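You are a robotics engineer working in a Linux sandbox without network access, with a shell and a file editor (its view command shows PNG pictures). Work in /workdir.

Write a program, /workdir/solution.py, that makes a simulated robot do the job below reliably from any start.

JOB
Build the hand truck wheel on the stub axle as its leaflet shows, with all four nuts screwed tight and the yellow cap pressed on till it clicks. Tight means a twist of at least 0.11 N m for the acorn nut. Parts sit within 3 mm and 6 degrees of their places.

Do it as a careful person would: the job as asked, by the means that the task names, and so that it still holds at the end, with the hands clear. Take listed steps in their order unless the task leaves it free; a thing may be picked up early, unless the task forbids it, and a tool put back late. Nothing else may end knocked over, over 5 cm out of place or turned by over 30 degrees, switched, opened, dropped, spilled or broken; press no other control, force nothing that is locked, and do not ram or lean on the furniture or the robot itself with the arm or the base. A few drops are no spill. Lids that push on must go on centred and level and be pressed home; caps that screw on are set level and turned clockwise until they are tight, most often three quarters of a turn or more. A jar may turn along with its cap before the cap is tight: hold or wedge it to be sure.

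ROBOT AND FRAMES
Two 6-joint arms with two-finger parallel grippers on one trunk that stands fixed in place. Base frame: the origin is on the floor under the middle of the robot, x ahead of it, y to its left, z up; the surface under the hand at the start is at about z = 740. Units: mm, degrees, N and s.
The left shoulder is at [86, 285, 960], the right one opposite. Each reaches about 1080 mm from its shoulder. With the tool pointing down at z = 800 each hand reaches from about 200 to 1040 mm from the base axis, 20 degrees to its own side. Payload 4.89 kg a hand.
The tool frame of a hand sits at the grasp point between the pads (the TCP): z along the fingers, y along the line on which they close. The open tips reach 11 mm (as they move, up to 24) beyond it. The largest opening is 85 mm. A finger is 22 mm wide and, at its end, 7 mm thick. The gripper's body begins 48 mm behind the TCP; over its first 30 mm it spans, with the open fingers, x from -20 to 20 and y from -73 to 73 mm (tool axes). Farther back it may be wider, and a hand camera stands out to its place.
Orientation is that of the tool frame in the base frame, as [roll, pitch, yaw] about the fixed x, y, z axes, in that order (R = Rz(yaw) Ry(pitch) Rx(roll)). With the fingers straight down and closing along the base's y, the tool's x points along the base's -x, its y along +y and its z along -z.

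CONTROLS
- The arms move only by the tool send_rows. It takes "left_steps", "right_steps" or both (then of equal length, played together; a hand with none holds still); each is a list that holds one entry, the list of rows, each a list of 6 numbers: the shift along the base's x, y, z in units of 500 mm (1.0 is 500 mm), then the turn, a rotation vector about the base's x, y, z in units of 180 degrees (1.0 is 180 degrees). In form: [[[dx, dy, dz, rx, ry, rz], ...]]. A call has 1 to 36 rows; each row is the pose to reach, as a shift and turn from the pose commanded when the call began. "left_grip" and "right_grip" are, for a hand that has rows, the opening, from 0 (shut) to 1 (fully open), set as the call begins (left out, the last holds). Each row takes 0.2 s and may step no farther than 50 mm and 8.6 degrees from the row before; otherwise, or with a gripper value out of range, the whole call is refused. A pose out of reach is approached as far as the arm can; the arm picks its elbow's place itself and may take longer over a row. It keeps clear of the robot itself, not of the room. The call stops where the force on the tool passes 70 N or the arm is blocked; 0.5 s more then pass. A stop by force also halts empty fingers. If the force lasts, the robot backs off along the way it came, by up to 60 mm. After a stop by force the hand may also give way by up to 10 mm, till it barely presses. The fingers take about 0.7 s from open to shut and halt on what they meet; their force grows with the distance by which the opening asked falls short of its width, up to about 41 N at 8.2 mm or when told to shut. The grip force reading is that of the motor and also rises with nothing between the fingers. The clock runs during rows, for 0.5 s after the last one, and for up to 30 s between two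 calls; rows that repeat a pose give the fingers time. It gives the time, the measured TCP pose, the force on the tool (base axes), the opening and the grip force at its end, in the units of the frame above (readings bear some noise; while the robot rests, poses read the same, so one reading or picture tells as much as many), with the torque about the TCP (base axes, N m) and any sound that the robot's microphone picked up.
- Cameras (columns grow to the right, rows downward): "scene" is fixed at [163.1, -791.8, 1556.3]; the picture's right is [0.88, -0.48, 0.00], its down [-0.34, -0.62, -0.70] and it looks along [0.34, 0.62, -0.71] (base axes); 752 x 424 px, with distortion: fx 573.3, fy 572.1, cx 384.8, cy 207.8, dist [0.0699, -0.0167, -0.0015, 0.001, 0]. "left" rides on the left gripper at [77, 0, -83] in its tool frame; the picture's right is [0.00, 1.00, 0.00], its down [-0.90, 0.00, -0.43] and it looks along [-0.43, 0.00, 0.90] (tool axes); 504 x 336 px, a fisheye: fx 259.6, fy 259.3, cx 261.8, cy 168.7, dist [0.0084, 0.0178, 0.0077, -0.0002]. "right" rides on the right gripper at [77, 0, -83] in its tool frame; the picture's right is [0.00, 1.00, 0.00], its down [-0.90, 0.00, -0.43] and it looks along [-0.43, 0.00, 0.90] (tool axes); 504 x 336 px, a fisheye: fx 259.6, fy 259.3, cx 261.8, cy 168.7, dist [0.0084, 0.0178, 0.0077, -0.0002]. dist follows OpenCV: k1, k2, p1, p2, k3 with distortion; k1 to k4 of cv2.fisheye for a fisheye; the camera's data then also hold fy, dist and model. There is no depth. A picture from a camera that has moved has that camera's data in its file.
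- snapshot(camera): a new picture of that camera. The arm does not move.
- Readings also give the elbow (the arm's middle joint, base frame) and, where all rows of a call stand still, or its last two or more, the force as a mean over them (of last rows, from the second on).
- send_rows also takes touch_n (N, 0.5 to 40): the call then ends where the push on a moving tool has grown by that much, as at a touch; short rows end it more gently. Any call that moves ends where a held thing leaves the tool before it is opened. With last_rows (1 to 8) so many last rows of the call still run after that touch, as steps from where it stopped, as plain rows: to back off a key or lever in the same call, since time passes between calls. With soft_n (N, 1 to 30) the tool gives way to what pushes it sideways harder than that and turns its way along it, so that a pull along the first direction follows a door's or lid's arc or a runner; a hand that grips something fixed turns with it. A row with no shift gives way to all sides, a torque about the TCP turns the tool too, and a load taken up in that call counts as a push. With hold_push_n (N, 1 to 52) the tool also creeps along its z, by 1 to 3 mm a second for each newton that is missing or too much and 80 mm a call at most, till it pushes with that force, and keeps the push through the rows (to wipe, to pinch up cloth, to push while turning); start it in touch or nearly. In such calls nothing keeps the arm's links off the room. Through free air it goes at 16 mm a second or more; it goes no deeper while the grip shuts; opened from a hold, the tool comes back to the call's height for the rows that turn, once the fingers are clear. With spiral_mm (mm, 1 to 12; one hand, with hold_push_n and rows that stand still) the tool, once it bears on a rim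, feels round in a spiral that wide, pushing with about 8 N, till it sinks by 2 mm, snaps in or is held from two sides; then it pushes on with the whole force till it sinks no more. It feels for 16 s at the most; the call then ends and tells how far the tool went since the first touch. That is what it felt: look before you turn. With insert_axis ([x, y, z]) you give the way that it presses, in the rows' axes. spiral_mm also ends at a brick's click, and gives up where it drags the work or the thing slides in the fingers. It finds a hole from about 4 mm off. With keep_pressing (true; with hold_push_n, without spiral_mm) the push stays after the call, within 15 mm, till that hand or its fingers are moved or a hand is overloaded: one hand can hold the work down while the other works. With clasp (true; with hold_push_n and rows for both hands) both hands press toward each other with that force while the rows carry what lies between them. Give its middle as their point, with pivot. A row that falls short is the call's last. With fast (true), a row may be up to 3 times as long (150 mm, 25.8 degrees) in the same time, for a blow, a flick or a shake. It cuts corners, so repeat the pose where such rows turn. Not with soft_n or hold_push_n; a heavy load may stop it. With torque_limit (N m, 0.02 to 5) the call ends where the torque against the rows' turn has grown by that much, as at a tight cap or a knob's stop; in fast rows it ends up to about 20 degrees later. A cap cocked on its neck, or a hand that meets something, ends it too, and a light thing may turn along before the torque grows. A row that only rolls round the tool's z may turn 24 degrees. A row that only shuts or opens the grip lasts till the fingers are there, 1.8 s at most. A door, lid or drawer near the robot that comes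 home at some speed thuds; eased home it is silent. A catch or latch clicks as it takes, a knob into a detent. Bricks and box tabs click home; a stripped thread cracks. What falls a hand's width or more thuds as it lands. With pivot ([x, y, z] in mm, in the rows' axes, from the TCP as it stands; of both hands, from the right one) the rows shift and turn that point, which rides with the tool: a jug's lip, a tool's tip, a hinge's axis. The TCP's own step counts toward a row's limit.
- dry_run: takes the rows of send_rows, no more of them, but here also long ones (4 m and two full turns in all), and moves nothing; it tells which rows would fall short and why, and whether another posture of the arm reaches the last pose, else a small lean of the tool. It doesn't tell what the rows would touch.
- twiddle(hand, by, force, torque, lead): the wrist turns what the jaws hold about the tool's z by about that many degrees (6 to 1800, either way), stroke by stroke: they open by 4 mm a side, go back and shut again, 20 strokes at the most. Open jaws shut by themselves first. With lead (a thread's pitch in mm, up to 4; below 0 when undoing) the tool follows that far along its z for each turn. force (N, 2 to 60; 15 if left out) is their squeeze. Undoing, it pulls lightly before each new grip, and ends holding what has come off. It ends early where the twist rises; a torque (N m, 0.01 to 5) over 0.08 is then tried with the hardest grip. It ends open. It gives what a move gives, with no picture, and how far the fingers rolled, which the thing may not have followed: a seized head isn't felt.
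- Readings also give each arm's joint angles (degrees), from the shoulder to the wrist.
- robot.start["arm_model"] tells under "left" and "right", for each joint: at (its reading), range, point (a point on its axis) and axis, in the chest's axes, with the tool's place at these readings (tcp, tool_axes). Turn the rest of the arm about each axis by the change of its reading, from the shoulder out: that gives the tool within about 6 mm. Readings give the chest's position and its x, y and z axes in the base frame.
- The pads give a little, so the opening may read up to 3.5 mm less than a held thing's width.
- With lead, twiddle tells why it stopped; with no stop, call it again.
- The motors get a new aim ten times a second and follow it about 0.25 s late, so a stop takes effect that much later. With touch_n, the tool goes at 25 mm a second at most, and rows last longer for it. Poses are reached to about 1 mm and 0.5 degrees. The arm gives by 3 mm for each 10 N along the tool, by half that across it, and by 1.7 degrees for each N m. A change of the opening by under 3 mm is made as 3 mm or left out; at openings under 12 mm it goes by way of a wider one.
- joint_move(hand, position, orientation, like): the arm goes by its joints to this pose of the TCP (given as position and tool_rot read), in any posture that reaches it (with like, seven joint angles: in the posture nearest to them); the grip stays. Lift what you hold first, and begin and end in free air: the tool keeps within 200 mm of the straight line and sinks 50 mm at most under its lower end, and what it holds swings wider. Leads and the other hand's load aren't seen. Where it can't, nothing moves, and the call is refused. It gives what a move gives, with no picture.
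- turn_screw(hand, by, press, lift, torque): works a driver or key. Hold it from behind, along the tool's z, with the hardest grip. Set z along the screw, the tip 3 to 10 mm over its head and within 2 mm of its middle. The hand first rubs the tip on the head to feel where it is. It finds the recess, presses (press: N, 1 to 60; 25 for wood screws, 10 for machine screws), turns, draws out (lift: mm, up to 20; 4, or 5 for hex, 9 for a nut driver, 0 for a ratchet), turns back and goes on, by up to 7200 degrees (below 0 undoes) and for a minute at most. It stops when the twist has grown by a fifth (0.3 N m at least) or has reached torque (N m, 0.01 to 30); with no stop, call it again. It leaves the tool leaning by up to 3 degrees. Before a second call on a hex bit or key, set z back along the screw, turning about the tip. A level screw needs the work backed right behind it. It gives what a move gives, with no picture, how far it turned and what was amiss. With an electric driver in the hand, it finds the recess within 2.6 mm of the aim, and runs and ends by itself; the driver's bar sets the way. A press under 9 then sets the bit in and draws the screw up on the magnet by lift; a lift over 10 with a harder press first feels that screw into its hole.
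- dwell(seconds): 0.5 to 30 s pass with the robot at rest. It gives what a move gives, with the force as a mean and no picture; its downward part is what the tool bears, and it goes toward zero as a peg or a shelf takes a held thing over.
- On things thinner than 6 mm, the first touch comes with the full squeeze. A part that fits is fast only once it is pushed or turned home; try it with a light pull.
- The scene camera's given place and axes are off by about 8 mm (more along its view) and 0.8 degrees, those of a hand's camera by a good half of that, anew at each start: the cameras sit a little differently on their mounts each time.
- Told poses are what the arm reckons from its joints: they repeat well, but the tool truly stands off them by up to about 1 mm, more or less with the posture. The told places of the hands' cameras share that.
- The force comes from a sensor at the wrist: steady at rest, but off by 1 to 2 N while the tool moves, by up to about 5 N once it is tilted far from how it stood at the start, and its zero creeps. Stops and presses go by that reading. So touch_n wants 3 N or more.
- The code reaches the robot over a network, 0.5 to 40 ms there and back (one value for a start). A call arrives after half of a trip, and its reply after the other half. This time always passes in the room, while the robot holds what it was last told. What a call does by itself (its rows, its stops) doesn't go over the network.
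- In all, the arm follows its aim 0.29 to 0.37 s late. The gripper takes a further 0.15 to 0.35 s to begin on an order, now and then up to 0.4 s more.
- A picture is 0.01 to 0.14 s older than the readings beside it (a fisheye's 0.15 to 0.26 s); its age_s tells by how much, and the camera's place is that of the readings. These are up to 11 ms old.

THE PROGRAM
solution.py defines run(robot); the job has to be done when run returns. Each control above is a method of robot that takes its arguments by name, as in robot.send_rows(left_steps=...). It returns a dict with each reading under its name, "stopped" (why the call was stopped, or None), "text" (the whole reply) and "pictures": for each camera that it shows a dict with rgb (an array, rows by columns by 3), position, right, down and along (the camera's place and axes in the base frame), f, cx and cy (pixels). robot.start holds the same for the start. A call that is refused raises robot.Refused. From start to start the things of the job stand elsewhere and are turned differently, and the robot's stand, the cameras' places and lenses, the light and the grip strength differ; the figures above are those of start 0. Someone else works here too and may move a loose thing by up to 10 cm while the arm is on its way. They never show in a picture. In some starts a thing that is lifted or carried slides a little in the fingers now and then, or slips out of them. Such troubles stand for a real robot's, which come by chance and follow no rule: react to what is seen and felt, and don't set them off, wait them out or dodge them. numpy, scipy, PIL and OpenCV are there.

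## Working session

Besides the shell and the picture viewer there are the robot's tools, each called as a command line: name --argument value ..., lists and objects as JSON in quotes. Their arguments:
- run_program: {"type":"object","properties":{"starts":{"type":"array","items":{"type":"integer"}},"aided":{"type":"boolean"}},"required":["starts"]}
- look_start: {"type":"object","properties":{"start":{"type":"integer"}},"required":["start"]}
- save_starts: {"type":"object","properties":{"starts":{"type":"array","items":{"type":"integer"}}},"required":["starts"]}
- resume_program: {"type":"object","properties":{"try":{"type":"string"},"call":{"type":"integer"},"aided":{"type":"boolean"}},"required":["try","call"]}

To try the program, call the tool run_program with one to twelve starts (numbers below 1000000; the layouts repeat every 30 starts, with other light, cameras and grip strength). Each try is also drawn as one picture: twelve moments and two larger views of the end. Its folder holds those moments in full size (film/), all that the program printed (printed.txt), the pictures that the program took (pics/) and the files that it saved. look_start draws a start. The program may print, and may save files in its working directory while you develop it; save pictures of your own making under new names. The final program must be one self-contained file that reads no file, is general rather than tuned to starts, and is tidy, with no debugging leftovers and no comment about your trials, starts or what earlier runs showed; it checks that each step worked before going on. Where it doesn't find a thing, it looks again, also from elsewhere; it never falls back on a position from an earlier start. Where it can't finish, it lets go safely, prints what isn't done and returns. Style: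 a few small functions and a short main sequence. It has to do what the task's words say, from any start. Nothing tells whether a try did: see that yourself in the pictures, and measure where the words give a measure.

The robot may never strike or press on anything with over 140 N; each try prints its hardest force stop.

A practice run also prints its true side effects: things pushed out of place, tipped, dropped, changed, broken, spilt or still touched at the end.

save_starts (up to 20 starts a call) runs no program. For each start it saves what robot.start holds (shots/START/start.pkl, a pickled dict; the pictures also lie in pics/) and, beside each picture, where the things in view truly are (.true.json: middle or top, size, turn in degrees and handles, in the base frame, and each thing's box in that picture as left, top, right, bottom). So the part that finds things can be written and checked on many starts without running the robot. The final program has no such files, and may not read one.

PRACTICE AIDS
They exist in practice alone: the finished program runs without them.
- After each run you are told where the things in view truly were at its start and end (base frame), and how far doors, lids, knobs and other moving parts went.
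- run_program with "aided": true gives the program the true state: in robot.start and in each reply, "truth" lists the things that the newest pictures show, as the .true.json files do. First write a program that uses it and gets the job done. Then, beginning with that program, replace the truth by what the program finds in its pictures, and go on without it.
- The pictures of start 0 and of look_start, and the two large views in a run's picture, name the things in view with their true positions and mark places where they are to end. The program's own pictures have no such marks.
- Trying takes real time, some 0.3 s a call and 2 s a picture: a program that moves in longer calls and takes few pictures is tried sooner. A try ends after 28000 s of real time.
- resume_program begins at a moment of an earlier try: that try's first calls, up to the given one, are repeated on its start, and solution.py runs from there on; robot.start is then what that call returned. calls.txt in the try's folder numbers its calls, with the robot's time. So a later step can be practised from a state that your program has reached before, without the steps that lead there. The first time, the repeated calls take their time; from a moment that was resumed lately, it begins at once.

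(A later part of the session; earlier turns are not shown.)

```bash
cd /workdir; cat src/f_cell.py
```

```text
# ---------------------------------------------------------------- finding and fetching parts

def grip_at(kind, foot, frame, lean, height, shift=0., floor=TABLE - 1.2, width=None, **traits):
    """(tool point, tool, hold) for fingers that close along the frame's y and lean from its z, the
    low corner of their tips at a height over the foot and not under the floor."""
    part, tool = PARTS[kind], frame @ down(0, lean)
    width = width or part.width
    ahead = 8 * np.sign(lean) if kind == 'washer' else np.clip(lean / 6, -5, 5)
    tip = foot + frame @ [ahead + shift, part.wall, height + 11 * abs(np.sin(np.radians(lean)))]
    tip[2] = max(tip[2], floor + 11 * abs(tool[2, 0]))
    at = tip - tool[:, 2] * tip_reach(width)
    return at, tool, Hold(kind, width, (foot - at) @ tool, tool.T @ frame, **traits)


def slants(cramped):
    """The leans and shifts of the fingers that are worth trying."""
    return [*product((0, -15, 15, -30, 30), (0, -5, 5) if cramped else (0,)), (-45, 0), (-60, -2)]


def hooks(foot):
    """Ways to set one finger into a washer's hole."""
    for frame, lean in product((turn(Z, spin) for spin in range(0, 360, 15)), (-30, -45, -60)):
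        beside = foot + frame @ Y * (HOOK / 2 + 3.5)
        yield 40, *grip_at('washer', beside, frame, lean, 0, 2, width=8, leeway=1, hook=True)


def grips(kind, foot, R, cramped):
    """Ways to grip a part as (detour, tool point, tool, hold); no detour means straight along its axis."""
    part, floor = PARTS[kind], lowest(PARTS[kind], foot, R)
    flat = kind == 'washer' and tilt(R) < 30 and floor < TABLE + 9      # leaning fingers would ride over it
    if flat:
        yield from hooks(foot)
    if tilt(R) < 60:
        spins = range(0, 360, 90 if part.studs else 60 if kind == 'nut' else 15)
        if tilt(R) > 8 and not part.studs:
            spins = heading(R[2]), heading(R[2]) + 180
        for spin, (lean, shift) in product(spins, [(0, 0)] if flat else slants(cramped)):
            height = min(part.tips, 1.5) if lean and not part.large else part.tips
            yield abs(lean) / 2 + abs(shift), *grip_at(
                kind, foot, R @ turn(Z, spin), lean, height, shift, leeway=max(.6 * part.height - height, 0),
                play=(-8 if kind == 'tire' else -4, 2.5))
    elif tilt(R) < 110:     # from its side it is stood up
        ends = [(foot, R), (foot + R[:, 2] * part.height, R @ turn(X, 180))][:1 + part.two_sided]
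        for (end, frame), lean in product(ends, (-65, -55)):
            yield 1, *grip_at(kind, end, frame @ turn(Z, heading(frame[2])), lean, 2.5, floor=floor + 1.5, feel=2.5)
    elif tilt(R) > 160 and not part.large:      # from its head it is first laid on its side
        for frame in (turn(Z, yaw) @ turn(Y, -90) for yaw in range(0, 360, 30)):
            side = foot + R[:, 2] * part.height / 2 - frame[:, 2] * part.radius
            yield 1, *grip_at(kind, side, frame, -65, 2.5, floor=floor + 1.5, feel=2.5, play=(-4, 5.5), leeway=5,
                              next_grip=(0, 25))
    if 60 <= tilt(R) <= 160 or cramped and tilt(R) > 8:
        yield from rough_grips(kind, foot, R, cramped)


def rough_grips(kind, foot, R, cramped):
    """Grips that only serve to take the part as it lies to where there is more room."""
    part = PARTS[kind]
    middle, floor = foot + R[:, 2] * part.height / 2, lowest(part, foot, R)
    for spin, (lean, shift) in product(range(0, 360, 30 if cramped else 90), slants(cramped)):
        frame = turn(Z, heading(-R[:, 2]) + spin)
        along = abs(frame[:, 1] @ R[:, 2])
        width = along * part.height + abs(1 - along ** 2) ** .5 * part.width
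        yield 60 + 30 * along + 20 * (spin % 90 > 0) + abs(shift), *grip_at(
            kind, np.array([*middle[:2], floor]), frame, lean, 4.5, shift, width=width, next_grip=(-spin, 25),
            feel=5.5, leeway=1.4 * (middle[2] - floor) - 4, play=(.7 * min(part.width, part.height) - width, 5.5))


def approach(at, tool, widths, posts):
    """How far the hand has to rise to stay clear of the posts as it shuts, and from where it comes in."""
    hand = np.vstack([hand_spheres(at, tool, width) for width in widths])
    beside, over, under = gaps(hand, posts)
    rise = -over[(beside < 1) & (under <= 0)].min(initial=0)
    if not np.any((beside < 3) & (under > 0)):
        return rise, 25 * Z
    blocked = any(room(hand + as_spheres(rise * Z - back * tool[:, 2]), posts) < 0 for back in (5, 20, 35))
    return np.inf if blocked else rise, -70 * tool[:, 2]


def cheapest(options):
    """The options whose first item, the cost, is finite, the cheapest first."""
    return sorted((option for option in options if option[0] < np.inf), key=lambda option: option[0])


class Cell:
    """The two arms at the table; one works while the other rests."""

    def __init__(self, robot):
        self.arms = self.right, self.left = Arm(robot, 'right'), Arm(robot, 'left')
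        self.busy, self.table = self.right, None
        self.last, self.lost = None, False      # the part that last left the hand; whether it has to be looked for
        self.setbacks, self.random = 0, np.random.default_rng(0)
        self.misses = []        # where grips have failed since the last one that worked
        self.troubles = Trouble, robot.Refused

    def go(self, arm, at, tool, grip=None, hover=0 * Z):
        around = (self.table.posts(), self.table.floor()) if self.table else ()
        for other in self.arms:
            if other is not arm and np.linalg.norm(other.at - other.rest) > 20:
                other.travel(other.rest, down(), *around)
        self.busy = arm
        arm.travel(at, tool, *around, grip=grip, hover=hover)

    def effort(self, arm, at, tool, gap, posts, least_room=-8):
        """What speaks against a pose. After setbacks chance has a say, so that other poses get tried."""
        if not arm.reaches(at, tool):
            return np.inf
        spheres = arm.spheres(at, tool, gap)
        free, over_table = room(spheres, posts), spheres[:, 2] - spheres[:, 3] - TABLE
        if free < least_room or np.any(over_table < np.where(spheres[:, 3], 8, -2)):
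            return np.inf
        return (180 - tilt(tool) + 5 * max(15 - free, 0) + 15 * (arm is not self.busy)
                + abs(arm.roll(at, tool) - arm.roll(arm.at, arm.tool)) / 20
                + self.random.uniform(0, 10 * min(self.setbacks, 4)))

    def find_stand(self):
        for at in ([540, -130, 1060], [620, -330, 1060], [620, 100, 1060]):
            self.go(self.right, np.array(at, float), down(), 85)
            plan = Plan([self.right.look()], np.array([650, at[1], TABLE + 8]), (250, 330))
            plate = cv2.blur(plan.colours[..., BLUE], (int(140 / plan.CELL) + 1, int(100 / plan.CELL) + 1))
            if plate.max() > .6:
                return plan.points[plate > plate.max() - .02].mean(0) - 8 * Z
        raise Trouble('the stub axle is not in sight')

    def calibrate(self, arm, doubt):
        """Fits the stand and the camera's mount to views from all round; returns the axle's foot."""
        aim, views, poses = self.table.axle + 8 * Z, [], []
        for yaw in range(-160, 180, 60):
            tools = [down(yaw, lean) for lean in (0, 20, -20)]
            options = [(aim - tool @ [-30, 0, 142], tool) for tool in tools]
            poses += cheapest((self.effort(arm, *pose, 85, self.table.posts()), *pose) for pose in options)[:1]
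        for _, at, tool in sorted(poses, key=lambda pose: arm.roll(*pose[1:])):
            with suppress(Unreachable):
                self.go(arm, at, tool, 85)
                views.append(arm.look())
        arm.mount[:] = 0
        freedom = np.diag([doubt, doubt, 0, 0, 0, 1, 4, 4, 4, .5, .5, .5])
        foot, _, _, sharpness = fit(views, STAND, self.table.axle, np.eye(3), freedom, (20, 12, 8, 5, 3, 3, 2, 2))
        if sharpness < 1.35:
            raise Trouble('the stub axle does not show clearly')
        return foot

    def overview(self):
        views, lanes = [], [(self.left, 330), (self.right, -330), (self.right, 0)]
        for (arm, dy), (dx, lean) in product(lanes, [(-72, -12), (90, 10)]):
            shift = self.random.uniform(-40, 40) * (self.setbacks > 0)
            with suppress(Unreachable):
                self.go(arm, self.table.axle + [dx, dy + shift, 300], down(shift / 2, lean), 85)
                views.append(arm.look())
        return views

    def list_things(self, views):
        for large in (True, False):
            self.table.note(views, self.table.axle, self.table.REACH, large)

    def survey(self):
        """Finds the axle, the leaflet and the parts."""
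        table = self.table = Table(self.find_stand())
        views = self.overview()
        table.find_leaflet(views[-1])
        table.axle = table.wheel = self.calibrate(self.right, 6)
        self.calibrate(self.left, .5)
        table.find_leaflet(views[-1])
        self.list_things(views)
        table.rests = [Post(*thing.at[:2], 25, TABLE + 14) for thing in table.things if thing.kind == 'washer']
        return True

    def look_at(self, point, distance):
        """Two views of the point, a quarter turn apart."""
        options, posts = [], self.table.posts()

        def cost_of(arm, at, tool):
            sight = as_spheres(np.linspace(point, at + tool @ CAMERA, 16)[1:], 3)
            return self.effort(arm, at, tool, 85, posts, 3) + 100 * (room(sight, posts[posts[:, 2] > 30]) < 0)

        for arm, yaw, lean, extra in product(self.arms, range(0, 360, 45), (0, -20, 20, -40, 40), (0, 50, 100)):
            tool = down(yaw, lean)
            at = point - (distance + extra) * tool[:, 2]
            cost = cost_of(arm, at, tool) + 40 * (arm is self.left) + extra
            options += [(cost + cost_of(arm, at, tool @ turn(Z, quarter)), arm, at, tool, quarter)
                        for quarter in (90, -90) if cost < np.inf and abs(arm.roll(at, tool) + quarter) < arm.ROLL]
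        for _, arm, at, tool, quarter in cheapest(options):
            sweep = [hand_spheres(at, tool @ turn(Z, angle), 85) for angle in np.linspace(0, quarter, 10)]
            with suppress(Unreachable):
                if room(np.vstack(sweep), posts) > 3:
                    self.go(arm, at, tool, 85)
                    first = arm.look()
                    arm.spin(quarter)
                    return [first, arm.look()]
        raise Trouble('there is no room to look at a part')

    def examine(self, thing, kind):
        """Looks closely at a listed thing and its neighbours; returns it if it is of this kind or a twin."""
        part = PARTS[kind]
        views = self.look_at(thing.at, 62 + .9 * part.radius)
        self.table.things.remove(thing)
        if part.large:
            self.table.note(views, thing.at, 160, True)
        self.table.note(views, thing.at, 120, False)
        guesses = [guess for twin in twins(kind)
                   for guess in self.table.spots(views, twin, thing.at, 25 + part.radius / 3, .1)[:2]]
        near = [guess.kind for guess in guesses if np.linalg.norm(guess.at - thing.at) < 10]
        guesses += [Thing(form, thing.at) for form in forms(kind) if form not in near]
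        if result := recognise(views, guesses, self.table.admits, self.setbacks):
            kind, foot, R = result
            found = Thing(kind, foot + R[:, 2] * PARTS[kind].height / 2, pose=(foot, R))
            if not self.table.is_fixed(found):
                self.table.add(found)
                return found

    def search(self, kind, point):
        """Lists what may be this kind of part round the point and below, on the table or on top of something."""
        views = self.look_at(np.array([*point[:2], min(point[2], TABLE + 40)]), 150)
        self.table.note(views, point, 200, PARTS[kind].large)
        known = [thing.at for thing in self.table.things if thing.kind in twins(kind)]
        self.table.things += [spot for spot in self.table.spots(views, kind, point, 130)
                              if spot.at[2] < point[2] + 40 and all(apart(spot.at, at) > 20 for at in known)][:3]

    def search_all(self, kind):
        """Lists anew what is on the table, on the wheel and under it."""
        self.misses = []
        self.list_things(self.overview())
        under = [turn(Z, angle + 35 * self.setbacks) @ [85, 0, 8] for angle in range(0, 360, 90)]
        for offset in [*under, 100 * Z] if HUB in self.table.mounted and self.setbacks else []:
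            with suppress(Trouble):
                self.search(kind, self.table.axle + offset)

    def look_for_lost(self):
        if self.lost:
            self.lost = False
            self.search(self.last.kind, self.last.at)

    def doubt(self, thing, kind):
        """What speaks against looking at the thing for this kind; other colours count after setbacks only."""
        if thing.kind in twins(kind):
            in_the_way = np.interp(apart(thing.at, self.table.axle), [60, 110, WHEEL_ROOM, 200], [1.2, .3, .3, 0])
            unlike = (thing.kind not in forms(kind)) * (1 if thing.pose else .3)
            return apart(thing.at, self.busy.at) / 2000 + unlike - in_the_way - min(thing.strength, .75)
        alike = PARTS[thing.kind].large == PARTS[kind].large
        return self.random.uniform(1, 2) - thing.strength if alike and self.setbacks > 1 else np.inf

    def hopeful(self):
        """The listed things but those that the fingers have missed again and again."""
        return [thing for thing in self.table.things if sum(apart(thing.at, at) < 20 for at in self.misses) < 4]

    def find(self, kind):
        """A loose part of this kind, with its pose."""
        self.look_for_lost()
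        tried = [self.table.site(step) + PARTS[step.kind].height / 2 * Z for step in self.table.mounted
                 if step.kind in twins(kind)]
        for _ in range(8):
            likely = cheapest((self.doubt(thing, kind), thing) for thing in self.hopeful()
                              if all(np.linalg.norm(thing.at - at) > 20 for at in tried))
            if not likely:
                break
            tried.append(likely[0][1].at)
            found = self.examine(likely[0][1], kind)
            if found and found.kind in forms(kind):
                return found
        self.search_all(kind)
        raise Trouble(f'no {kind} found')

    def places(self, arm, hold, near):
        """Tool poses that set the held part on a free spot where the right hand gets at it well."""
        part, posts, (next_yaw, next_lean) = PARTS[hold.kind], self.table.posts(), hold.next_grip
        spots = [spot for spot in self.table.free_spots(part, near) if 380 < apart(spot, self.right.base) < 840]
        for first in range(0, len(spots), 12):
            options = []
            for spot, yaw in product(spots[first:first + 12], range(0, 360, 30)):
                at, tool = hold.tool_pose(spot, turn(Z, yaw))
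                if (cost := self.effort(arm, at + 5 * Z, tool, hold.width + 14, posts, 8)) < np.inf:
                    again = grip_at(hold.kind, spot, turn(Z, yaw + next_yaw), next_lean, max(part.tips, 2))
                    cost += self.effort(self.right, *again[:2], part.width + 40, posts)
                    options.append((cost + apart(spot, near) / 10, at, tool))
            yield from (option[1:] for option in cheapest(options)[:4])

    def reach_for(self, thing, aside):
        """Brings an open hand to the best grip: (arm, where it hovers, hold, whether that hold serves for mounting)."""
        table, part, options = self.table, PARTS[thing.kind], []
        posts, wheel = table.posts(without=thing), np.array(table.wheel_posts())
        cramped = not part.large and (self.setbacks > 1 or apart(thing.at, table.axle) < 130)
        spares = (19, 11, 6) if cramped else (19, 11)
        for (detour, at, tool, hold), spare in product(grips(thing.kind, *thing.pose, cramped), spares):
            opening = hold.width + spare + 6 * bool(part.wall)
            rise, hover = approach(at, tool, (opening, hold.width), wheel)
            for arm in self.arms if rise < hold.leeway + 1 else ():
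                ready = arm is self.right and not detour and not aside and rise < 3
                cost = self.effort(arm, at + rise * Z, tool, opening, posts) + 50 * (not ready) + detour - spare
                options.append((cost + 12 * rise, arm, at, rise, tool, hold, opening, hover, ready))
        for _, arm, at, rise, tool, hold, opening, hover, ready in cheapest(options)[:30]:
            if ready or next(self.places(arm, hold, thing.at), None):
                with suppress(Unreachable):
                    self.go(arm, at + rise * Z, tool, opening, hover)
                    hold.foot, hold.feel = hold.foot - rise * tool[2], max(hold.feel, min(rise, 5))
                    return arm, hover, hold, ready
        raise Trouble(f'there is no way to grip the {thing.kind}')

    def take(self, thing, aside=False):
        """Picks the thing up. True if the right hand now holds it ready to be mounted; otherwise it
        has been put on a free spot, upright if that could be done."""
        thing.strength, reverse = 0., PARTS[thing.kind].reverse
        self.misses.append(thing.at)
        arm, hover, hold, ready = self.reach_for(thing, aside or reverse)
        if hold.hook:
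            thing.at, thing.strength = thing.at + arm.drag(hover), 1.
            return False
        arm.close_on(hold, hover)
        self.table.things.remove(thing)
        self.misses, self.table.heap = [], []
        if not ready:
            self.put_down(self.hand_over(arm, reverse) if reverse else arm)
        return ready

    def hand_over(self, giver, kind):
        """Turns the held part over by passing it to the other hand; returns that arm."""
        taker, held, part = self.arms[giver is self.right], giver.hold, PARTS[kind]
        self.go(giver, *giver.offering)
        at, tool = giver.measured()
        foot, R = at + tool @ (held.foot + held.R[:, 2] * part.height), tool @ held.R @ turn(X, 180)
        at, tool, hold = min((grip_at(kind, foot, R @ turn(Z, quarter), 0, part.tips, feel=3) for quarter in QUARTERS),
                             key=lambda grip: abs(taker.roll(*grip[:2])))
        taker.travel(at, tool, self.table.posts(), grip=hold.width + 19, hover=-50 * tool[:, 2])
        taker.close_on(hold, -50 * tool[:, 2])
        self.busy, taker.way_out, giver.hold = taker, [], None
        giver.way_out = [(giver.at - 70 * giver.tool[:, 2], giver.tool)]
        giver.grip(held.width + 19)
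        return taker

    def put_down(self, arm):
        """Sets the held part on the nearest free spot; it goes down gently, in case something is there now."""
        height, taken = self.table.floor() - TABLE, []
        for at, tool in self.places(arm, arm.hold, arm.at):
            if all(apart(at, spot) > 120 for spot in taken):
                with suppress(Unreachable):
                    self.go(arm, at, tool, hover=height * Z)
                    if arm.lower(height - 10, 7) > height - 14:
                        return self.let_go(arm, 12)
                    taken.append(at)
        raise Trouble(f'there is no room for the {arm.hold.kind}')

    def let_go(self, arm, depth):
        """Lowers what the hand holds until it rests, and opens the fingers."""
        arm.lower(depth, 4)
        hold, arm.hold, part = arm.hold, None, PARTS[arm.hold.kind]
        arm.grip(hold.width + 14)
        self.last = Thing(hold.kind, arm.at + arm.tool @ (hold.foot + hold.R[:, 2] * part.height / 2))
        self.table.add(self.last)

    def recover(self, trouble):
        """Empties the hand after a setback."""
        print(trouble.args[0])
        self.setbacks, arm = self.setbacks + 1, self.busy
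        if isinstance(trouble, Dropped):
            self.last, self.lost = trouble.args[1], True
            self.table.beware_of(self.last)
            arm.grip(PARTS[self.last.kind].width + 10)
        try:
            if arm.hold and self.setbacks % 4:
                self.put_down(arm)
            elif arm.hold:
                self.let_go(arm, 170)
        except self.troubles as further:
            self.recover(further)

    def persist(self, action, *arguments, attempts=30):
        """Repeats the action until it reports success; False if it never does."""
        self.setbacks = 0
        for _ in range(attempts):
            try:
                if action(*arguments):
                    return True
            except self.troubles as trouble:
                self.recover(trouble)
        return False
```

```bash
cd /workdir; cat src/a_base.py src/b_shapes.py src/c_view.py
```

```text
"""Builds the hand truck wheel on its stub axle, in the leaflet's order.

Lengths are mm, angles degrees. A pose is a point and a rotation matrix; a part's point is the
middle of its foot and its z is its axis.
"""
from contextlib import suppress
from dataclasses import dataclass
from itertools import product
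from typing import NamedTuple

import cv2
import numpy as np
from scipy.spatial.distance import cdist
from scipy.spatial.transform import Rotation

X, Y, Z = np.eye(3)
TABLE = 740.
QUARTERS = 0, 90, 180, 270


class Trouble(Exception):
    """A step did not work."""


class Unreachable(Trouble):
    """The arm cannot take a way; it has not moved."""


class Dropped(Trouble):
    """A part left the fingers; the second argument tells which and where."""


def unit(v):
    return v / (np.linalg.norm(v, axis=-1, keepdims=True) + 1e-12)


def turn(axis, degrees=1.):
    return Rotation.from_rotvec(np.multiply(axis, degrees), degrees=True).as_matrix()


def turn_between(start, end):
    return Rotation.from_matrix(end @ start.T).as_rotvec(degrees=True)


def heading(v):
    return np.degrees(np.arctan2(v[1], v[0]))


def tilt(R):
    return np.degrees(np.arccos(np.clip(R[2, 2], -1, 1)))


def down(yaw=0., lean=0.):
    """Tool pointing down with its camera behind, the tips leaning forward, turned by yaw."""
    return turn(Z, yaw) @ turn(Y, 180 - lean)


def tip_reach(gap):
    return np.interp(gap, [15, 25, 35, 50, 70, 85], [24.1, 23.9, 23.2, 20.8, 16.2, 10.8])


# ---------------------------------------------------------------- the parts' shapes

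class Lathe:
    """A body turned from a profile of (radius, height) corners, as a mesh of edges."""

    def __init__(self, profile, sides=36, at=(0, 0, 0), stretch=1.):
        self.profile, self.at = np.array(profile, float), np.array(at, float)
        r, z = self.profile.T[:, :, None]
        angle = np.radians(90 + (np.arange(sides) + .5) * 360 / sides)
        grid = np.stack([r * np.cos(angle), r * np.sin(angle) * stretch, z + 0 * angle], -1) + at
        around, along = np.roll(grid, -1, 1) - grid, np.diff(grid, axis=0)
        faces = unit(np.cross(around[:-1] + around[1:], along))
        ring_faces = np.concatenate([faces[:1], faces, faces[-1:]])
        edges = [(grid, around, ring_faces[:-1], ring_faces[1:]),
                 (grid[:-1], along, np.roll(faces, 1, 1), faces)]
        start, run, left, right = (np.concatenate([a.reshape(-1, 3) for a in both])
                                   for both in zip(*edges))
        pieces = np.ceil(np.linalg.norm(run, axis=1) / (2 + r.max() / 10)).astype(int)
        edge = np.repeat(np.arange(len(run)), pieces)
        share = np.concatenate([(np.arange(n) + .5) / n for n in pieces if n])
        self.points = start[edge] + share[:, None] * run[edge]
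        self.runs, self.faces = run[edge] / pieces[edge, None], np.stack([left[edge], right[edge]])
        self.sharp = (left * right).sum(1)[edge] < .75
        self.section = cv2.fillPoly(np.zeros((440, 440), np.uint8), [np.int32(self.profile * 4)], 1)
        self.section = cv2.erode(self.section, np.ones((3, 3))) * (sides > 4)

    def contour(self, eye):
        """Points and runs of the creases and outlines that face the eye."""
        front = ((eye - self.points) * self.faces).sum(2) > 0
        shown = (front[0] != front[1]) | (front[0] & self.sharp)
        return self.points[shown], self.runs[shown]

    def holds(self, points):
        x, y, z = np.moveaxis(points - self.at, -1, 0) * 4
        return self.section[np.clip(z, -1, 439).astype(int), np.minimum(np.hypot(x, y), 439).astype(int)] > 0


def tube(inner, outer, low, high):
    return Lathe([(inner, low), (outer, low), (outer, high), (inner, high), (inner, low)])


def arc(r, z, wide, high, degrees):
    return [(r + wide * np.cos(a), z + high * np.sin(a)) for a in np.radians(degrees)]


def contour(bodies, eye):
    """What the eye sees of several bodies' contours, in their own frame."""
    points, runs = map(np.concatenate, zip(*(body.contour(eye) for body in bodies)))
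    rays = points + unit(eye - points) * np.geomspace(1.5, 60, 10)[:, None, None]
    seen = ~np.any([body.holds(rays).any(0) for body in bodies], 0)
    return points[seen], runs[seen]


@dataclass(frozen=True)
class Part:
    colour: int
    radius: float
    height: float
    width: float        # of the place where it is gripped
    tips: float         # height of the finger tips over its foot in that grip
    shows: float        # the least share of its outer edge that has its colour once it is on
    bodies: list
    hole: float = 0.    # radius within which its colour does not show from above
    fill: float = .8    # the share of its picture that has its colour
    wall: float = 0.    # distance of the grip from its axis
    sunk: float = -1.   # up to what height it is hidden once it is on
    clarity: float = 1.     # how clearly it has to show to be believed at once
    reverse: str = ''   # for a part that lies upside down, what it is once it is turned over
    studs: bool = False
    two_sided: bool = False

    @property
    def large(self):
        return self.radius > 50

    def points(self, foot, R):
        return np.vstack([body.points[::3] for body in self.bodies]) @ R.T + foot


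RED, BLUE, YELLOW, DARK, GREY = range(5)
STUDS = [turn(Z, angle) @ X * 38 for angle in (45, 135, 225, 315)]
BOLTS = [np.array([x, y, 0.]) for x in (-38, 38) for y in (-58, 58)]
AXLE_HEIGHT = 98
WHEEL_ROOM = 180        # how far from the axle a loose part has to be for the hand to get at it later
STAND = [Lathe([(0, 0), (70.7, 0), (70.7, 7.5), (0, 7.5)], 4, stretch=1.4),
         Lathe([(15, 7.5), (15, 13), (7.7, 13)]),
         Lathe([(0, 14), (7.7, 14), (7.7, 95), (6, AXLE_HEIGHT), (0, AXLE_HEIGHT)])]
PARTS = {
    'collar': Part(DARK, 13, 16, 26, 4, .45, [tube(8.4, 12.85, 1.1, 15.2)], two_sided=True),
    'washer': Part(GREY, 16, 3, 32, -2.5, .73, [tube(8.4, 16.1, 2.5, 2.8)], hole=8, clarity=1.4, two_sided=True),
    'bearing': Part(BLUE, 17.5, 11, 35, 3.5, .33, [
        Lathe([(8.6, 0), (17.3, 0), (17.3, 10), (15.3, 10), (15.3, 9.8), (10.6, 9.8), (10.6, 10),
               (8.6, 10), (8.6, 0)])], hole=8, fill=.4, clarity=1.5, two_sided=True),
    'hub': Part(RED, 62.5, 53, 41, 36.5, .35, [
        Lathe([(18, 0), (62.5, 0), (62.5, 2), (52.5, 2), (52.5, 33), (50, 35), (20, 35), (20, 46),
               (18, 46), (18, 0)], 48),
        *(Lathe([(0, 35), (4, 35), (4, 52), (0, 52)], 12, at) for at in STUDS)], studs=True),
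    'sleeve': Part(YELLOW, 11.5, 24, 23, 8, .12, [tube(8.5, 11.4, 1.1, 22.9)], sunk=20, two_sided=True),
    'tire': Part(DARK, 100, 52, 47, 32, .45, [
        Lathe([(64, .7), *arc(83.6, 19.6, 16.4, 18.9, range(-90, 1, 30)),
               *arc(83.6, 32.4, 16.4, 18.9, range(0, 91, 30)), (64, 51.3), (53.4, 43.6), (53.4, 8.4), (64, .7)], 48)],
        hole=50, wall=76, two_sided=True),
    'rim': Part(RED, 62.5, 12, 48.5, 4, .56, [
        Lathe([(21.5, 0), (50, 0), (62.3, 8), (62.3, 10), (50.2, 10), (50, 2), (24, 2), (24, 11),
               (21.5, 11), (21.5, 0)], 48),
        *(Lathe([(6, 2), (4.7, 2), (4.7, 0)], 12, at) for at in STUDS)], hole=21, studs=True),
    'nut': Part(GREY, 7.5, 23, 13, 3, 0, [
        Lathe([(4.3, 8), (4.3, 0), (8, 0), (8, 1.8), (6, 1.8)], 18),
        Lathe([(0, 1.8), (7.5, 1.8), (7.5, 17.2), (0, 17.2)], 6),
        Lathe(arc(0, 17.3, 5.8, 5.7, range(0, 91, 30)), 12)], fill=.4),
    'cap': Part(YELLOW, 15, 22, 30, 3, .5, [
        Lathe([(0, 13), (8, 13), (8, 1), (15.1, 1), (15.1, 12.7),
               *arc(0, 13, 14.7, 8, range(15, 91, 15))])], fill=.95),
    'upturned hub': Part(RED, 62.5, 53, 41, 41, 0, [
        Lathe([(12.5, 18), (52.5, 18), (52.5, 45), (62.3, 52.5), (50, 52.5), (50, 20), (20.7, 20), (20.7, 52.5),
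               (17.6, 52.5), (17.6, 41), (12.5, 41), (12.5, 18)], 48),
        *(Lathe([(6, 20), (6, 26), (0, 26)], 12, at) for at in STUDS)], reverse='hub', studs=True),
    'upturned rim': Part(RED, 62.5, 12, 43.8, -1, 0, [
        Lathe([(21.5, 1), (62.3, 2), (62.3, 4), (50, 12), (21.5, 12), (21.5, 1)], 48),
        *(Lathe([(6, 12), (4.7, 12), (4.7, 10)], 12, at) for at in STUDS)], hole=21, wall=40.4, reverse='rim',
        studs=True),
}


@dataclass(frozen=True)
class Step:
    """One step of the leaflet; the heights are over the table."""
    kind: str
    seat: float                     # where the part's foot ends
    entry: float = AXLE_HEIGHT      # where it meets what it has to slip over
    ledge: float = 0.               # what the finger tips cannot get below
    drive: float = 0.               # how far it is screwed or pressed to get to its seat
    stud: int = None


STEPS = [Step('collar', 14, ledge=29), Step('washer', 30), Step('bearing', 33), Step('hub', 33, 44),
         Step('sleeve', 44, ledge=79), Step('bearing', 68, ledge=79), Step('tire', 29, 66, 68),
         Step('rim', 67, 85), *(Step('nut', 69.5, 85, drive=7.5, stud=stud) for stud in (0, 2, 1, 3)),
         Step('washer', 79, ledge=79), Step('cap', 83, drive=2)]
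HUB, RIM = STEPS[3], STEPS[7]
OUTLINES = {'hub': [(62.5, 0, 10, 0), (52.5, 0, 35, 0), (20, 0, 46, 0)],     # radius, base, top, hole
            'tire': [(95, 0, 52, 57), (100, 6, 46, 53)],
            'rim': [(50, 0, 2, 0), (62.5, 0, 10, 50), (24, 0, 11, 0)]}
PITCH = 1.25
SCREWED_NUTS = [Lathe([(8, 0), (8, 1.8), (7, 1.8), (7, 17.2), *arc(0, 17.3, 5.8, 5.7, range(0, 91, 30))],
                      12, at + 36.5 * Z) for at in STUDS]
TIGHT, AMPLE = .125, .17        # the least twist that counts for a nut and the one aimed at, N m


def forms(kind):
    """This kind, upright and upside down."""
    return [other for other, part in PARTS.items() if kind in (other, part.reverse)]


def twins(kind):
    """The kinds that look like this one from afar, itself included."""
    return [other for other, part in PARTS.items()
            if (part.colour, part.large) == (PARTS[kind].colour, PARTS[kind].large)]


CAMERA = np.array([77., 0, -83])     # a hand camera's place in the tool frame
HOOK = 20                            # the gap at which one finger serves as a hook


def finger_slices(gap):
    """Corners of cross-sections through one finger, from its tip to the palm, in the tool frame."""
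    tip, inner = tip_reach(gap), gap / 2
    slices = [(tip, 11, inner, inner + 7), (tip - 19, 11, inner, inner + 11),
              (tip - 38, 14, inner, inner + 17), (-48, 20, 0, .75 * inner + 41), (-78, 20, 0, 63 + inner / 4)]
    return np.array([[(x, y, z) for x in (-half, half) for y in sides] for z, half, *sides in slices])


# ---------------------------------------------------------------- seeing

class View:
    """A hand camera's picture. The mount is that camera's shift and turn from its told place."""

    def __init__(self, picture, mount, tcp, tool, gap):
        self.picture, self.mount = picture, mount
        self.rgb = cv2.GaussianBlur(picture['rgb'].astype(np.float32) / 255, (0, 0), .6)
        self.lab = cv2.cvtColor(self.rgb, cv2.COLOR_RGB2Lab)
        self.told = np.column_stack([picture[axis] for axis in ('right', 'down', 'along')])
        self.colours = colour_shares(self.rgb)
        fingers = [finger_slices(gap) * [1, side, 1] @ tool.T + tcp for side in (1, -1)]
        self.clear = self.outside(np.vstack(f[i:i + 2]) for f in fingers for i in range(4))

    def camera(self):
        return self.picture['position'] + self.told @ self.mount[:3], self.told @ turn(self.mount[3:])

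    def pixels(self, points):
        eye, axes = self.camera()
        lens, ray = self.picture, (points - eye) @ axes
        off = np.hypot(ray[..., :1], ray[..., 1:2]) + 1e-9
        angle = np.arctan2(off, ray[..., 2:])
        bent = angle * np.polyval([*lens['dist'][::-1], 1], angle ** 2)
        return ray[..., :2] * bent / off * [lens['f'], lens['fy']] + [lens['cx'], lens['cy']]

    def outside(self, solids, margin=0):
        """1 where the picture shows none of the convex solids, each given by its corners."""
        mask = np.ones(self.rgb.shape[:2], np.float32)
        for corners in solids:
            cv2.fillConvexPoly(mask, cv2.convexHull(np.int32(self.pixels(corners).clip(-999, 1500) + .5)), 0)
        return cv2.erode(mask, np.ones((2 * margin + 1,) * 2))

    def colour_share(self, part, foot, R):
        """How much of the part's outer edge, in that pose, has its colour."""
        points = contour(part.bodies, (self.camera()[0] - foot) @ R)[0]
        outer = points[(np.hypot(*points[:, :2].T) > .8 * part.radius) & (points[:, 2] > part.sunk)]
        outer[:, :2] *= 1 - 1.2 / part.radius
        return sample(self.colours, self.pixels(outer[None] @ R.T + foot))[0, :, part.colour].mean()

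    def contrast(self, part, foot, R):
        """Near 1 if the part's colour fills its outline in that pose and ends there, near 0 if not."""
        def mean(where):
            return np.average(self.colours[..., part.colour], weights=where * self.clear + 1e-9)

        hole = [(x, y, part.height) for x, y in arc(0, 0, part.hole, part.hole, range(0, 360, 30))]
        off = self.outside([part.points(foot, R)])
        around = cv2.erode(off, np.ones((3, 3))) - cv2.erode(off, np.ones((9, 9)))
        return min(mean((1 - off) * self.outside([hole @ R.T + foot])) / part.fill, 1) - mean(around)

    def edges(self, bodies, foot, R, offsets):
        """For each contour point: its weight, the edge strength at the offsets across it, and how
        far it moves that way as the part shifts and turns and as the camera shifts and turns."""
        eye, axes = self.camera()
        points, runs = contour(bodies, (eye - foot) @ R)
        points = points @ R.T + foot
        at = self.pixels(points)
        slopes = self.pixels(points[:, None] + np.eye(3)) - at[:, None]
        run = np.einsum('ni,nij->nj', runs @ R.T, slopes)
        across = unit(run)[:, ::-1] * [1, -1]
        pull = np.einsum('nij,nj->ni', slopes, across)
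        moves = np.hstack([pull, np.radians(np.cross(points - foot, pull)),
                           -pull @ axes, -np.radians(np.cross(points - eye, pull)) @ axes])
        line, half = at[:, None] + offsets[:, None] * across[:, None], max(.6, offsets[-1] / 10) * across[:, None]
        step = sample(self.lab, line + half) - sample(self.lab, line - half)
        weight = np.linalg.norm(run, axis=1) * (sample(self.clear, line[:, [0, -1]]).min(1) > .99)
        return weight, np.linalg.norm(step, axis=2) ** .5, moves


def colour_shares(rgb):
    """How red, blue, yellow, dark and grey each pixel is, judged against the table's wood."""
    r, g, b = np.moveaxis(rgb, -1, 0)
    wooden = (g > .7 * r) & (g < .95 * r) & (b > .55 * g) & (b < .86 * g) & (g > .2)
    wood = np.median(rgb[wooden], 0) if wooden.any() else np.array([.63, .54, .38])
    r, g, b = np.moveaxis(np.log((rgb + .02) / (wood + .02)), -1, 0)

    def ramp(value, low, high):
        return np.clip((value - low) / (high - low), 0, 1)

    red, blue = ramp(r - g, .35, .6), cv2.dilate(ramp(b - r, .6, .9), np.ones((2, 2)))
    yellow = ramp(g - b, .17, .45) * (1 - red)
    dark = ramp(-g, .55, .9) * (1 - red) * (1 - blue) * (1 - yellow)
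    grey = ramp(b - r, .12, .36) * (1 - blue) * (1 - ramp(-g, .7, 1.1))
    return np.dstack([red, blue, yellow, dark, grey]).astype(np.float32)


def sample(image, pixels):
    return cv2.remap(image, pixels.astype(np.float32), None, cv2.INTER_LINEAR)


def errors(shift, spin=(0, 0, 0), axes=np.eye(3)):
    """Rows of freedom for fit: likely shifts along and turns about the axes."""
    return np.kron(np.eye(2), axes.T) * np.array([*shift, *spin])[:, None]


def fit(views, bodies, foot, R, freedom, spans=(10, 6, 3, 2)):
    """Moves the bodies until their contours lie on the views' edges, searching spans pixels wide.

    Each row of freedom is one likely error: a shift and turn of the part, then of the camera's
    mount. Returns the pose, the contours' length in view and their mean edge strength."""
    freedom = np.array([[*row, *[0] * (12 - len(row))] for row in freedom if np.any(row)])
    moved, random = np.zeros(len(freedom)), np.random.default_rng(0)
    for span in spans:
        offsets = np.linspace(-span, span, 41)
        weight, strength, moves = map(np.concatenate, zip(*(v.edges(bodies, foot, R, offsets) for v in views)))
        moves, share, prior = moves @ freedom.T, weight / (weight.sum() + 1e-9), np.eye(len(moved))
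        strength -= strength.mean(1, keepdims=True) * .5

        def score(tries):
            index = np.clip(tries @ moves.T * (20 / span) + 20.5, 0, 40).astype(int)
            return strength[np.arange(len(share)), index] @ share

        best, spread = 0 * moved, np.linalg.inv(moves.T * share @ moves * len(moved) * 6 / span ** 2 + prior)
        for _ in range(4 if span > 3 else 0):
            tries = random.multivariate_normal(best, spread, 300, method='cholesky')
            elite = tries[np.argsort(score(tries) - .01 * ((moved + tries) ** 2).sum(1))[-25:]]
            best, spread = elite.mean(0), .8 * np.cov(elite.T) + .1 * spread
        for _ in range(12 if span <= 3 else 0):
            nearness = np.exp(-(offsets - (moves @ best)[:, None]) ** 2 * 5 / span ** 2)
            pull = np.maximum(strength, 0) ** 3 * nearness + 1e-9
            trust, wanted = weight * pull.sum(1) ** .33 / 20, pull @ offsets / pull.sum(1)
            best = np.linalg.solve(moves.T * trust @ moves + prior, moves.T @ (trust * wanted) - moved)
        moved, step = moved + best, best @ freedom
        foot, R = foot + step[:3], turn(step[3:6]) @ R
        views[0].mount += step[6:]
    return foot, R, weight.sum(), score(best[None])[0]


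class Plan:
    """The views' colour shares laid on a level plane; what the hiding solids cover is left out."""
    CELL = 2.

    def __init__(self, views, middle, reach, hiding=()):
        x, y = (np.arange(-r, r + 1, self.CELL) for r in np.broadcast_to(reach, 2))
        self.points = middle + x[:, None, None] * X + y[:, None] * Y
        total, self.weight = 0, 0
        for view in views:
            pixels, rays = view.pixels(self.points), view.camera()[0] - self.points
            sharpness = (rays[..., 2] * 300 / (rays ** 2).sum(2)) ** 3
            weight = sample(view.clear * view.outside(hiding, 3), pixels) * sharpness
            total, self.weight = total + sample(view.colours, pixels) * weight[..., None], self.weight + weight
        self.seen = (self.weight > .02).astype(np.float32)
        self.colours = total / (self.weight[..., None] + 1e-9) * self.seen[..., None]

    def spots(self, part, least=.18):
        """(strength, point) for each patch of the part's colour and size, the strongest first."""
        outer = part.radius * 1.15 + 4
        offsets = np.arange(-int((outer + 8) / self.CELL), int((outer + 8) / self.CELL) + 1) * self.CELL
        distance = np.hypot(offsets, offsets[:, None])
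        share = self.colours[..., part.colour]

        def mean(where, values=share):
            kernel = where / where.sum()
            return cv2.filter2D(values, -1, kernel) / np.maximum(cv2.filter2D(self.seen, -1, kernel), .6)

        strength = (mean((distance >= part.hole) & (distance <= part.radius * .93))
                    - 1.5 * mean((distance > outer) & (distance < outer + 8)))
        if part.hole:
            strength -= .5 * mean(distance < part.hole * .7, self.colours.sum(2) if part.studs else share)
        peaks = (strength > least) & (strength == cv2.dilate(strength, np.uint8(distance < part.radius + 6)))
        return sorted(zip(strength[peaks], self.points[peaks]), key=lambda spot: -spot[0])

    def coverage(self, point, radius):
        """The share of a disc that has been seen."""
        return self.seen[np.linalg.norm((self.points - point)[..., :2], axis=2) < radius].mean()

    def largest(self, mask, closing):
        """The points of the mask's largest patch, with gaps up to closing mm filled."""
        closed = cv2.morphologyEx(np.uint8(mask), cv2.MORPH_CLOSE, np.ones((int(closing / self.CELL) | 1,) * 2))
        count, labels, stats, _ = cv2.connectedComponentsWithStats(closed)
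        return self.points[labels == 1 + stats[1:, cv2.CC_STAT_AREA].argmax()] if count > 1 else np.zeros((0, 3))


def rests(part):
    """The ways that a part may lie, as (orientation, whether it is tilted)."""
    nut = part is PARTS['nut']
    spins = (0, 30, 60) if part.studs else (0, 30) if nut else (0,)
    for slope, spin in product([0] if part.two_sided or part.studs else [0, 180], spins):
        yield turn(Y, slope) @ turn(Z, spin), False
    for way, spin in product(range(0, 180 if part.two_sided else 360, 30), spins[:1 + nut - bool(part.reverse)]):
        yield turn(Z, way) @ turn(Y, 90) @ turn(Z, spin), True
    for way, slope in product(range(0, 360, 60), [20, 50] if part.radius > 1.3 * part.height else [125] * nut):
        yield turn(Z, way) @ turn(Y, slope), True


def lowest(part, foot, R):
    """The height of the part's lowest point."""
    return foot[2] + min(R[2, 2], 0) * part.height - np.hypot(*R[:2, 2]) * part.radius


def shows_hole(views, foot, R):
    """Above 0 if the dark hole of a nut or cap shows where this pose has it, below 0 if it doesn't."""
    rings, evidence = np.array([arc(0, 0, 1.5, 1.5, QUARTERS) + arc(0, 0, 20, 20, range(0, 360, 30))]), 0
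    for view in views:
        facing = max(unit(foot - view.camera()[0]) @ R[:, 2], 0)
        light = sample(view.lab, view.pixels(foot + rings @ R.T[:2]))[0, :, 0]
        evidence += facing * np.clip(.65 - light[:4].min() / (np.median(light[4:]) + 1), -.3, .3)
    return evidence


def measure(views, kind, middle, admits):
    """The admitted poses of the part near middle, each as (merit, how clearly it shows, kind, foot, R)."""
    part = PARTS[kind]
    spans = (16, 9, 5, 3, 2) if part.large else (9, 5, 3, 2)
    for R, tilted in rests(part):
        freedom = [*errors((4, 4, 3)), [0, 0, 0, *(R[:, 2] * 10)]]
        if tilted:
            freedom += [[0, 0, 0, *(Z * 12)], [0, 0, 0, *(unit(np.cross(Z, R[:, 2])) * (3 if tilt(R) > 89 else 10))]]
        foot, R, length, sharpness = fit(views, part.bodies, middle - R[:, 2] * part.height / 2, R, freedom, spans)
        if sharpness > 1 and admits(kind, foot, R):
            clarity = sharpness * (1 + np.mean([view.contrast(part, foot, R) for view in views])) / 2
            merit = clarity ** 2 * length ** .4 * (.88 if tilted else 1)
            if not part.two_sided and not part.large:
                merit *= 1 + shows_hole(views, foot, R)
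            yield merit, clarity, kind, foot, R


def recognise(views, guesses, admits, setbacks):
    """The guess that fits best as (kind, foot, R), or None; after setbacks a less clear fit will do."""
    results = [result for guess in guesses for result in measure(views, guess.kind, guess.at, admits)]
    _, clarity, kind, foot, R = max(results, key=lambda result: result[0], default=[None] * 5)
    if not kind or clarity < np.interp(setbacks, (0, 4), (PARTS[kind].clarity, .88)):
        return None
    if tilt(R) < 7:
        R = turn(Z, heading(R[:, 0]))
    elif abs(tilt(R) - 90) < 10:
        R = turn(unit(np.cross(Z, R[:, 2])), 90 - tilt(R)) @ R
    sink = lowest(PARTS[kind], foot, R) - TABLE
    if abs(sink) < 6 and (tilt(R) < 7 or not PARTS[kind].large):
        spin = errors((2, 2, 0), (0, 0, 3))
        foot, R, *_ = fit(views, PARTS[kind].bodies, foot - sink * Z, R, spin, (5, 3, 2))
    return kind, foot, R
```

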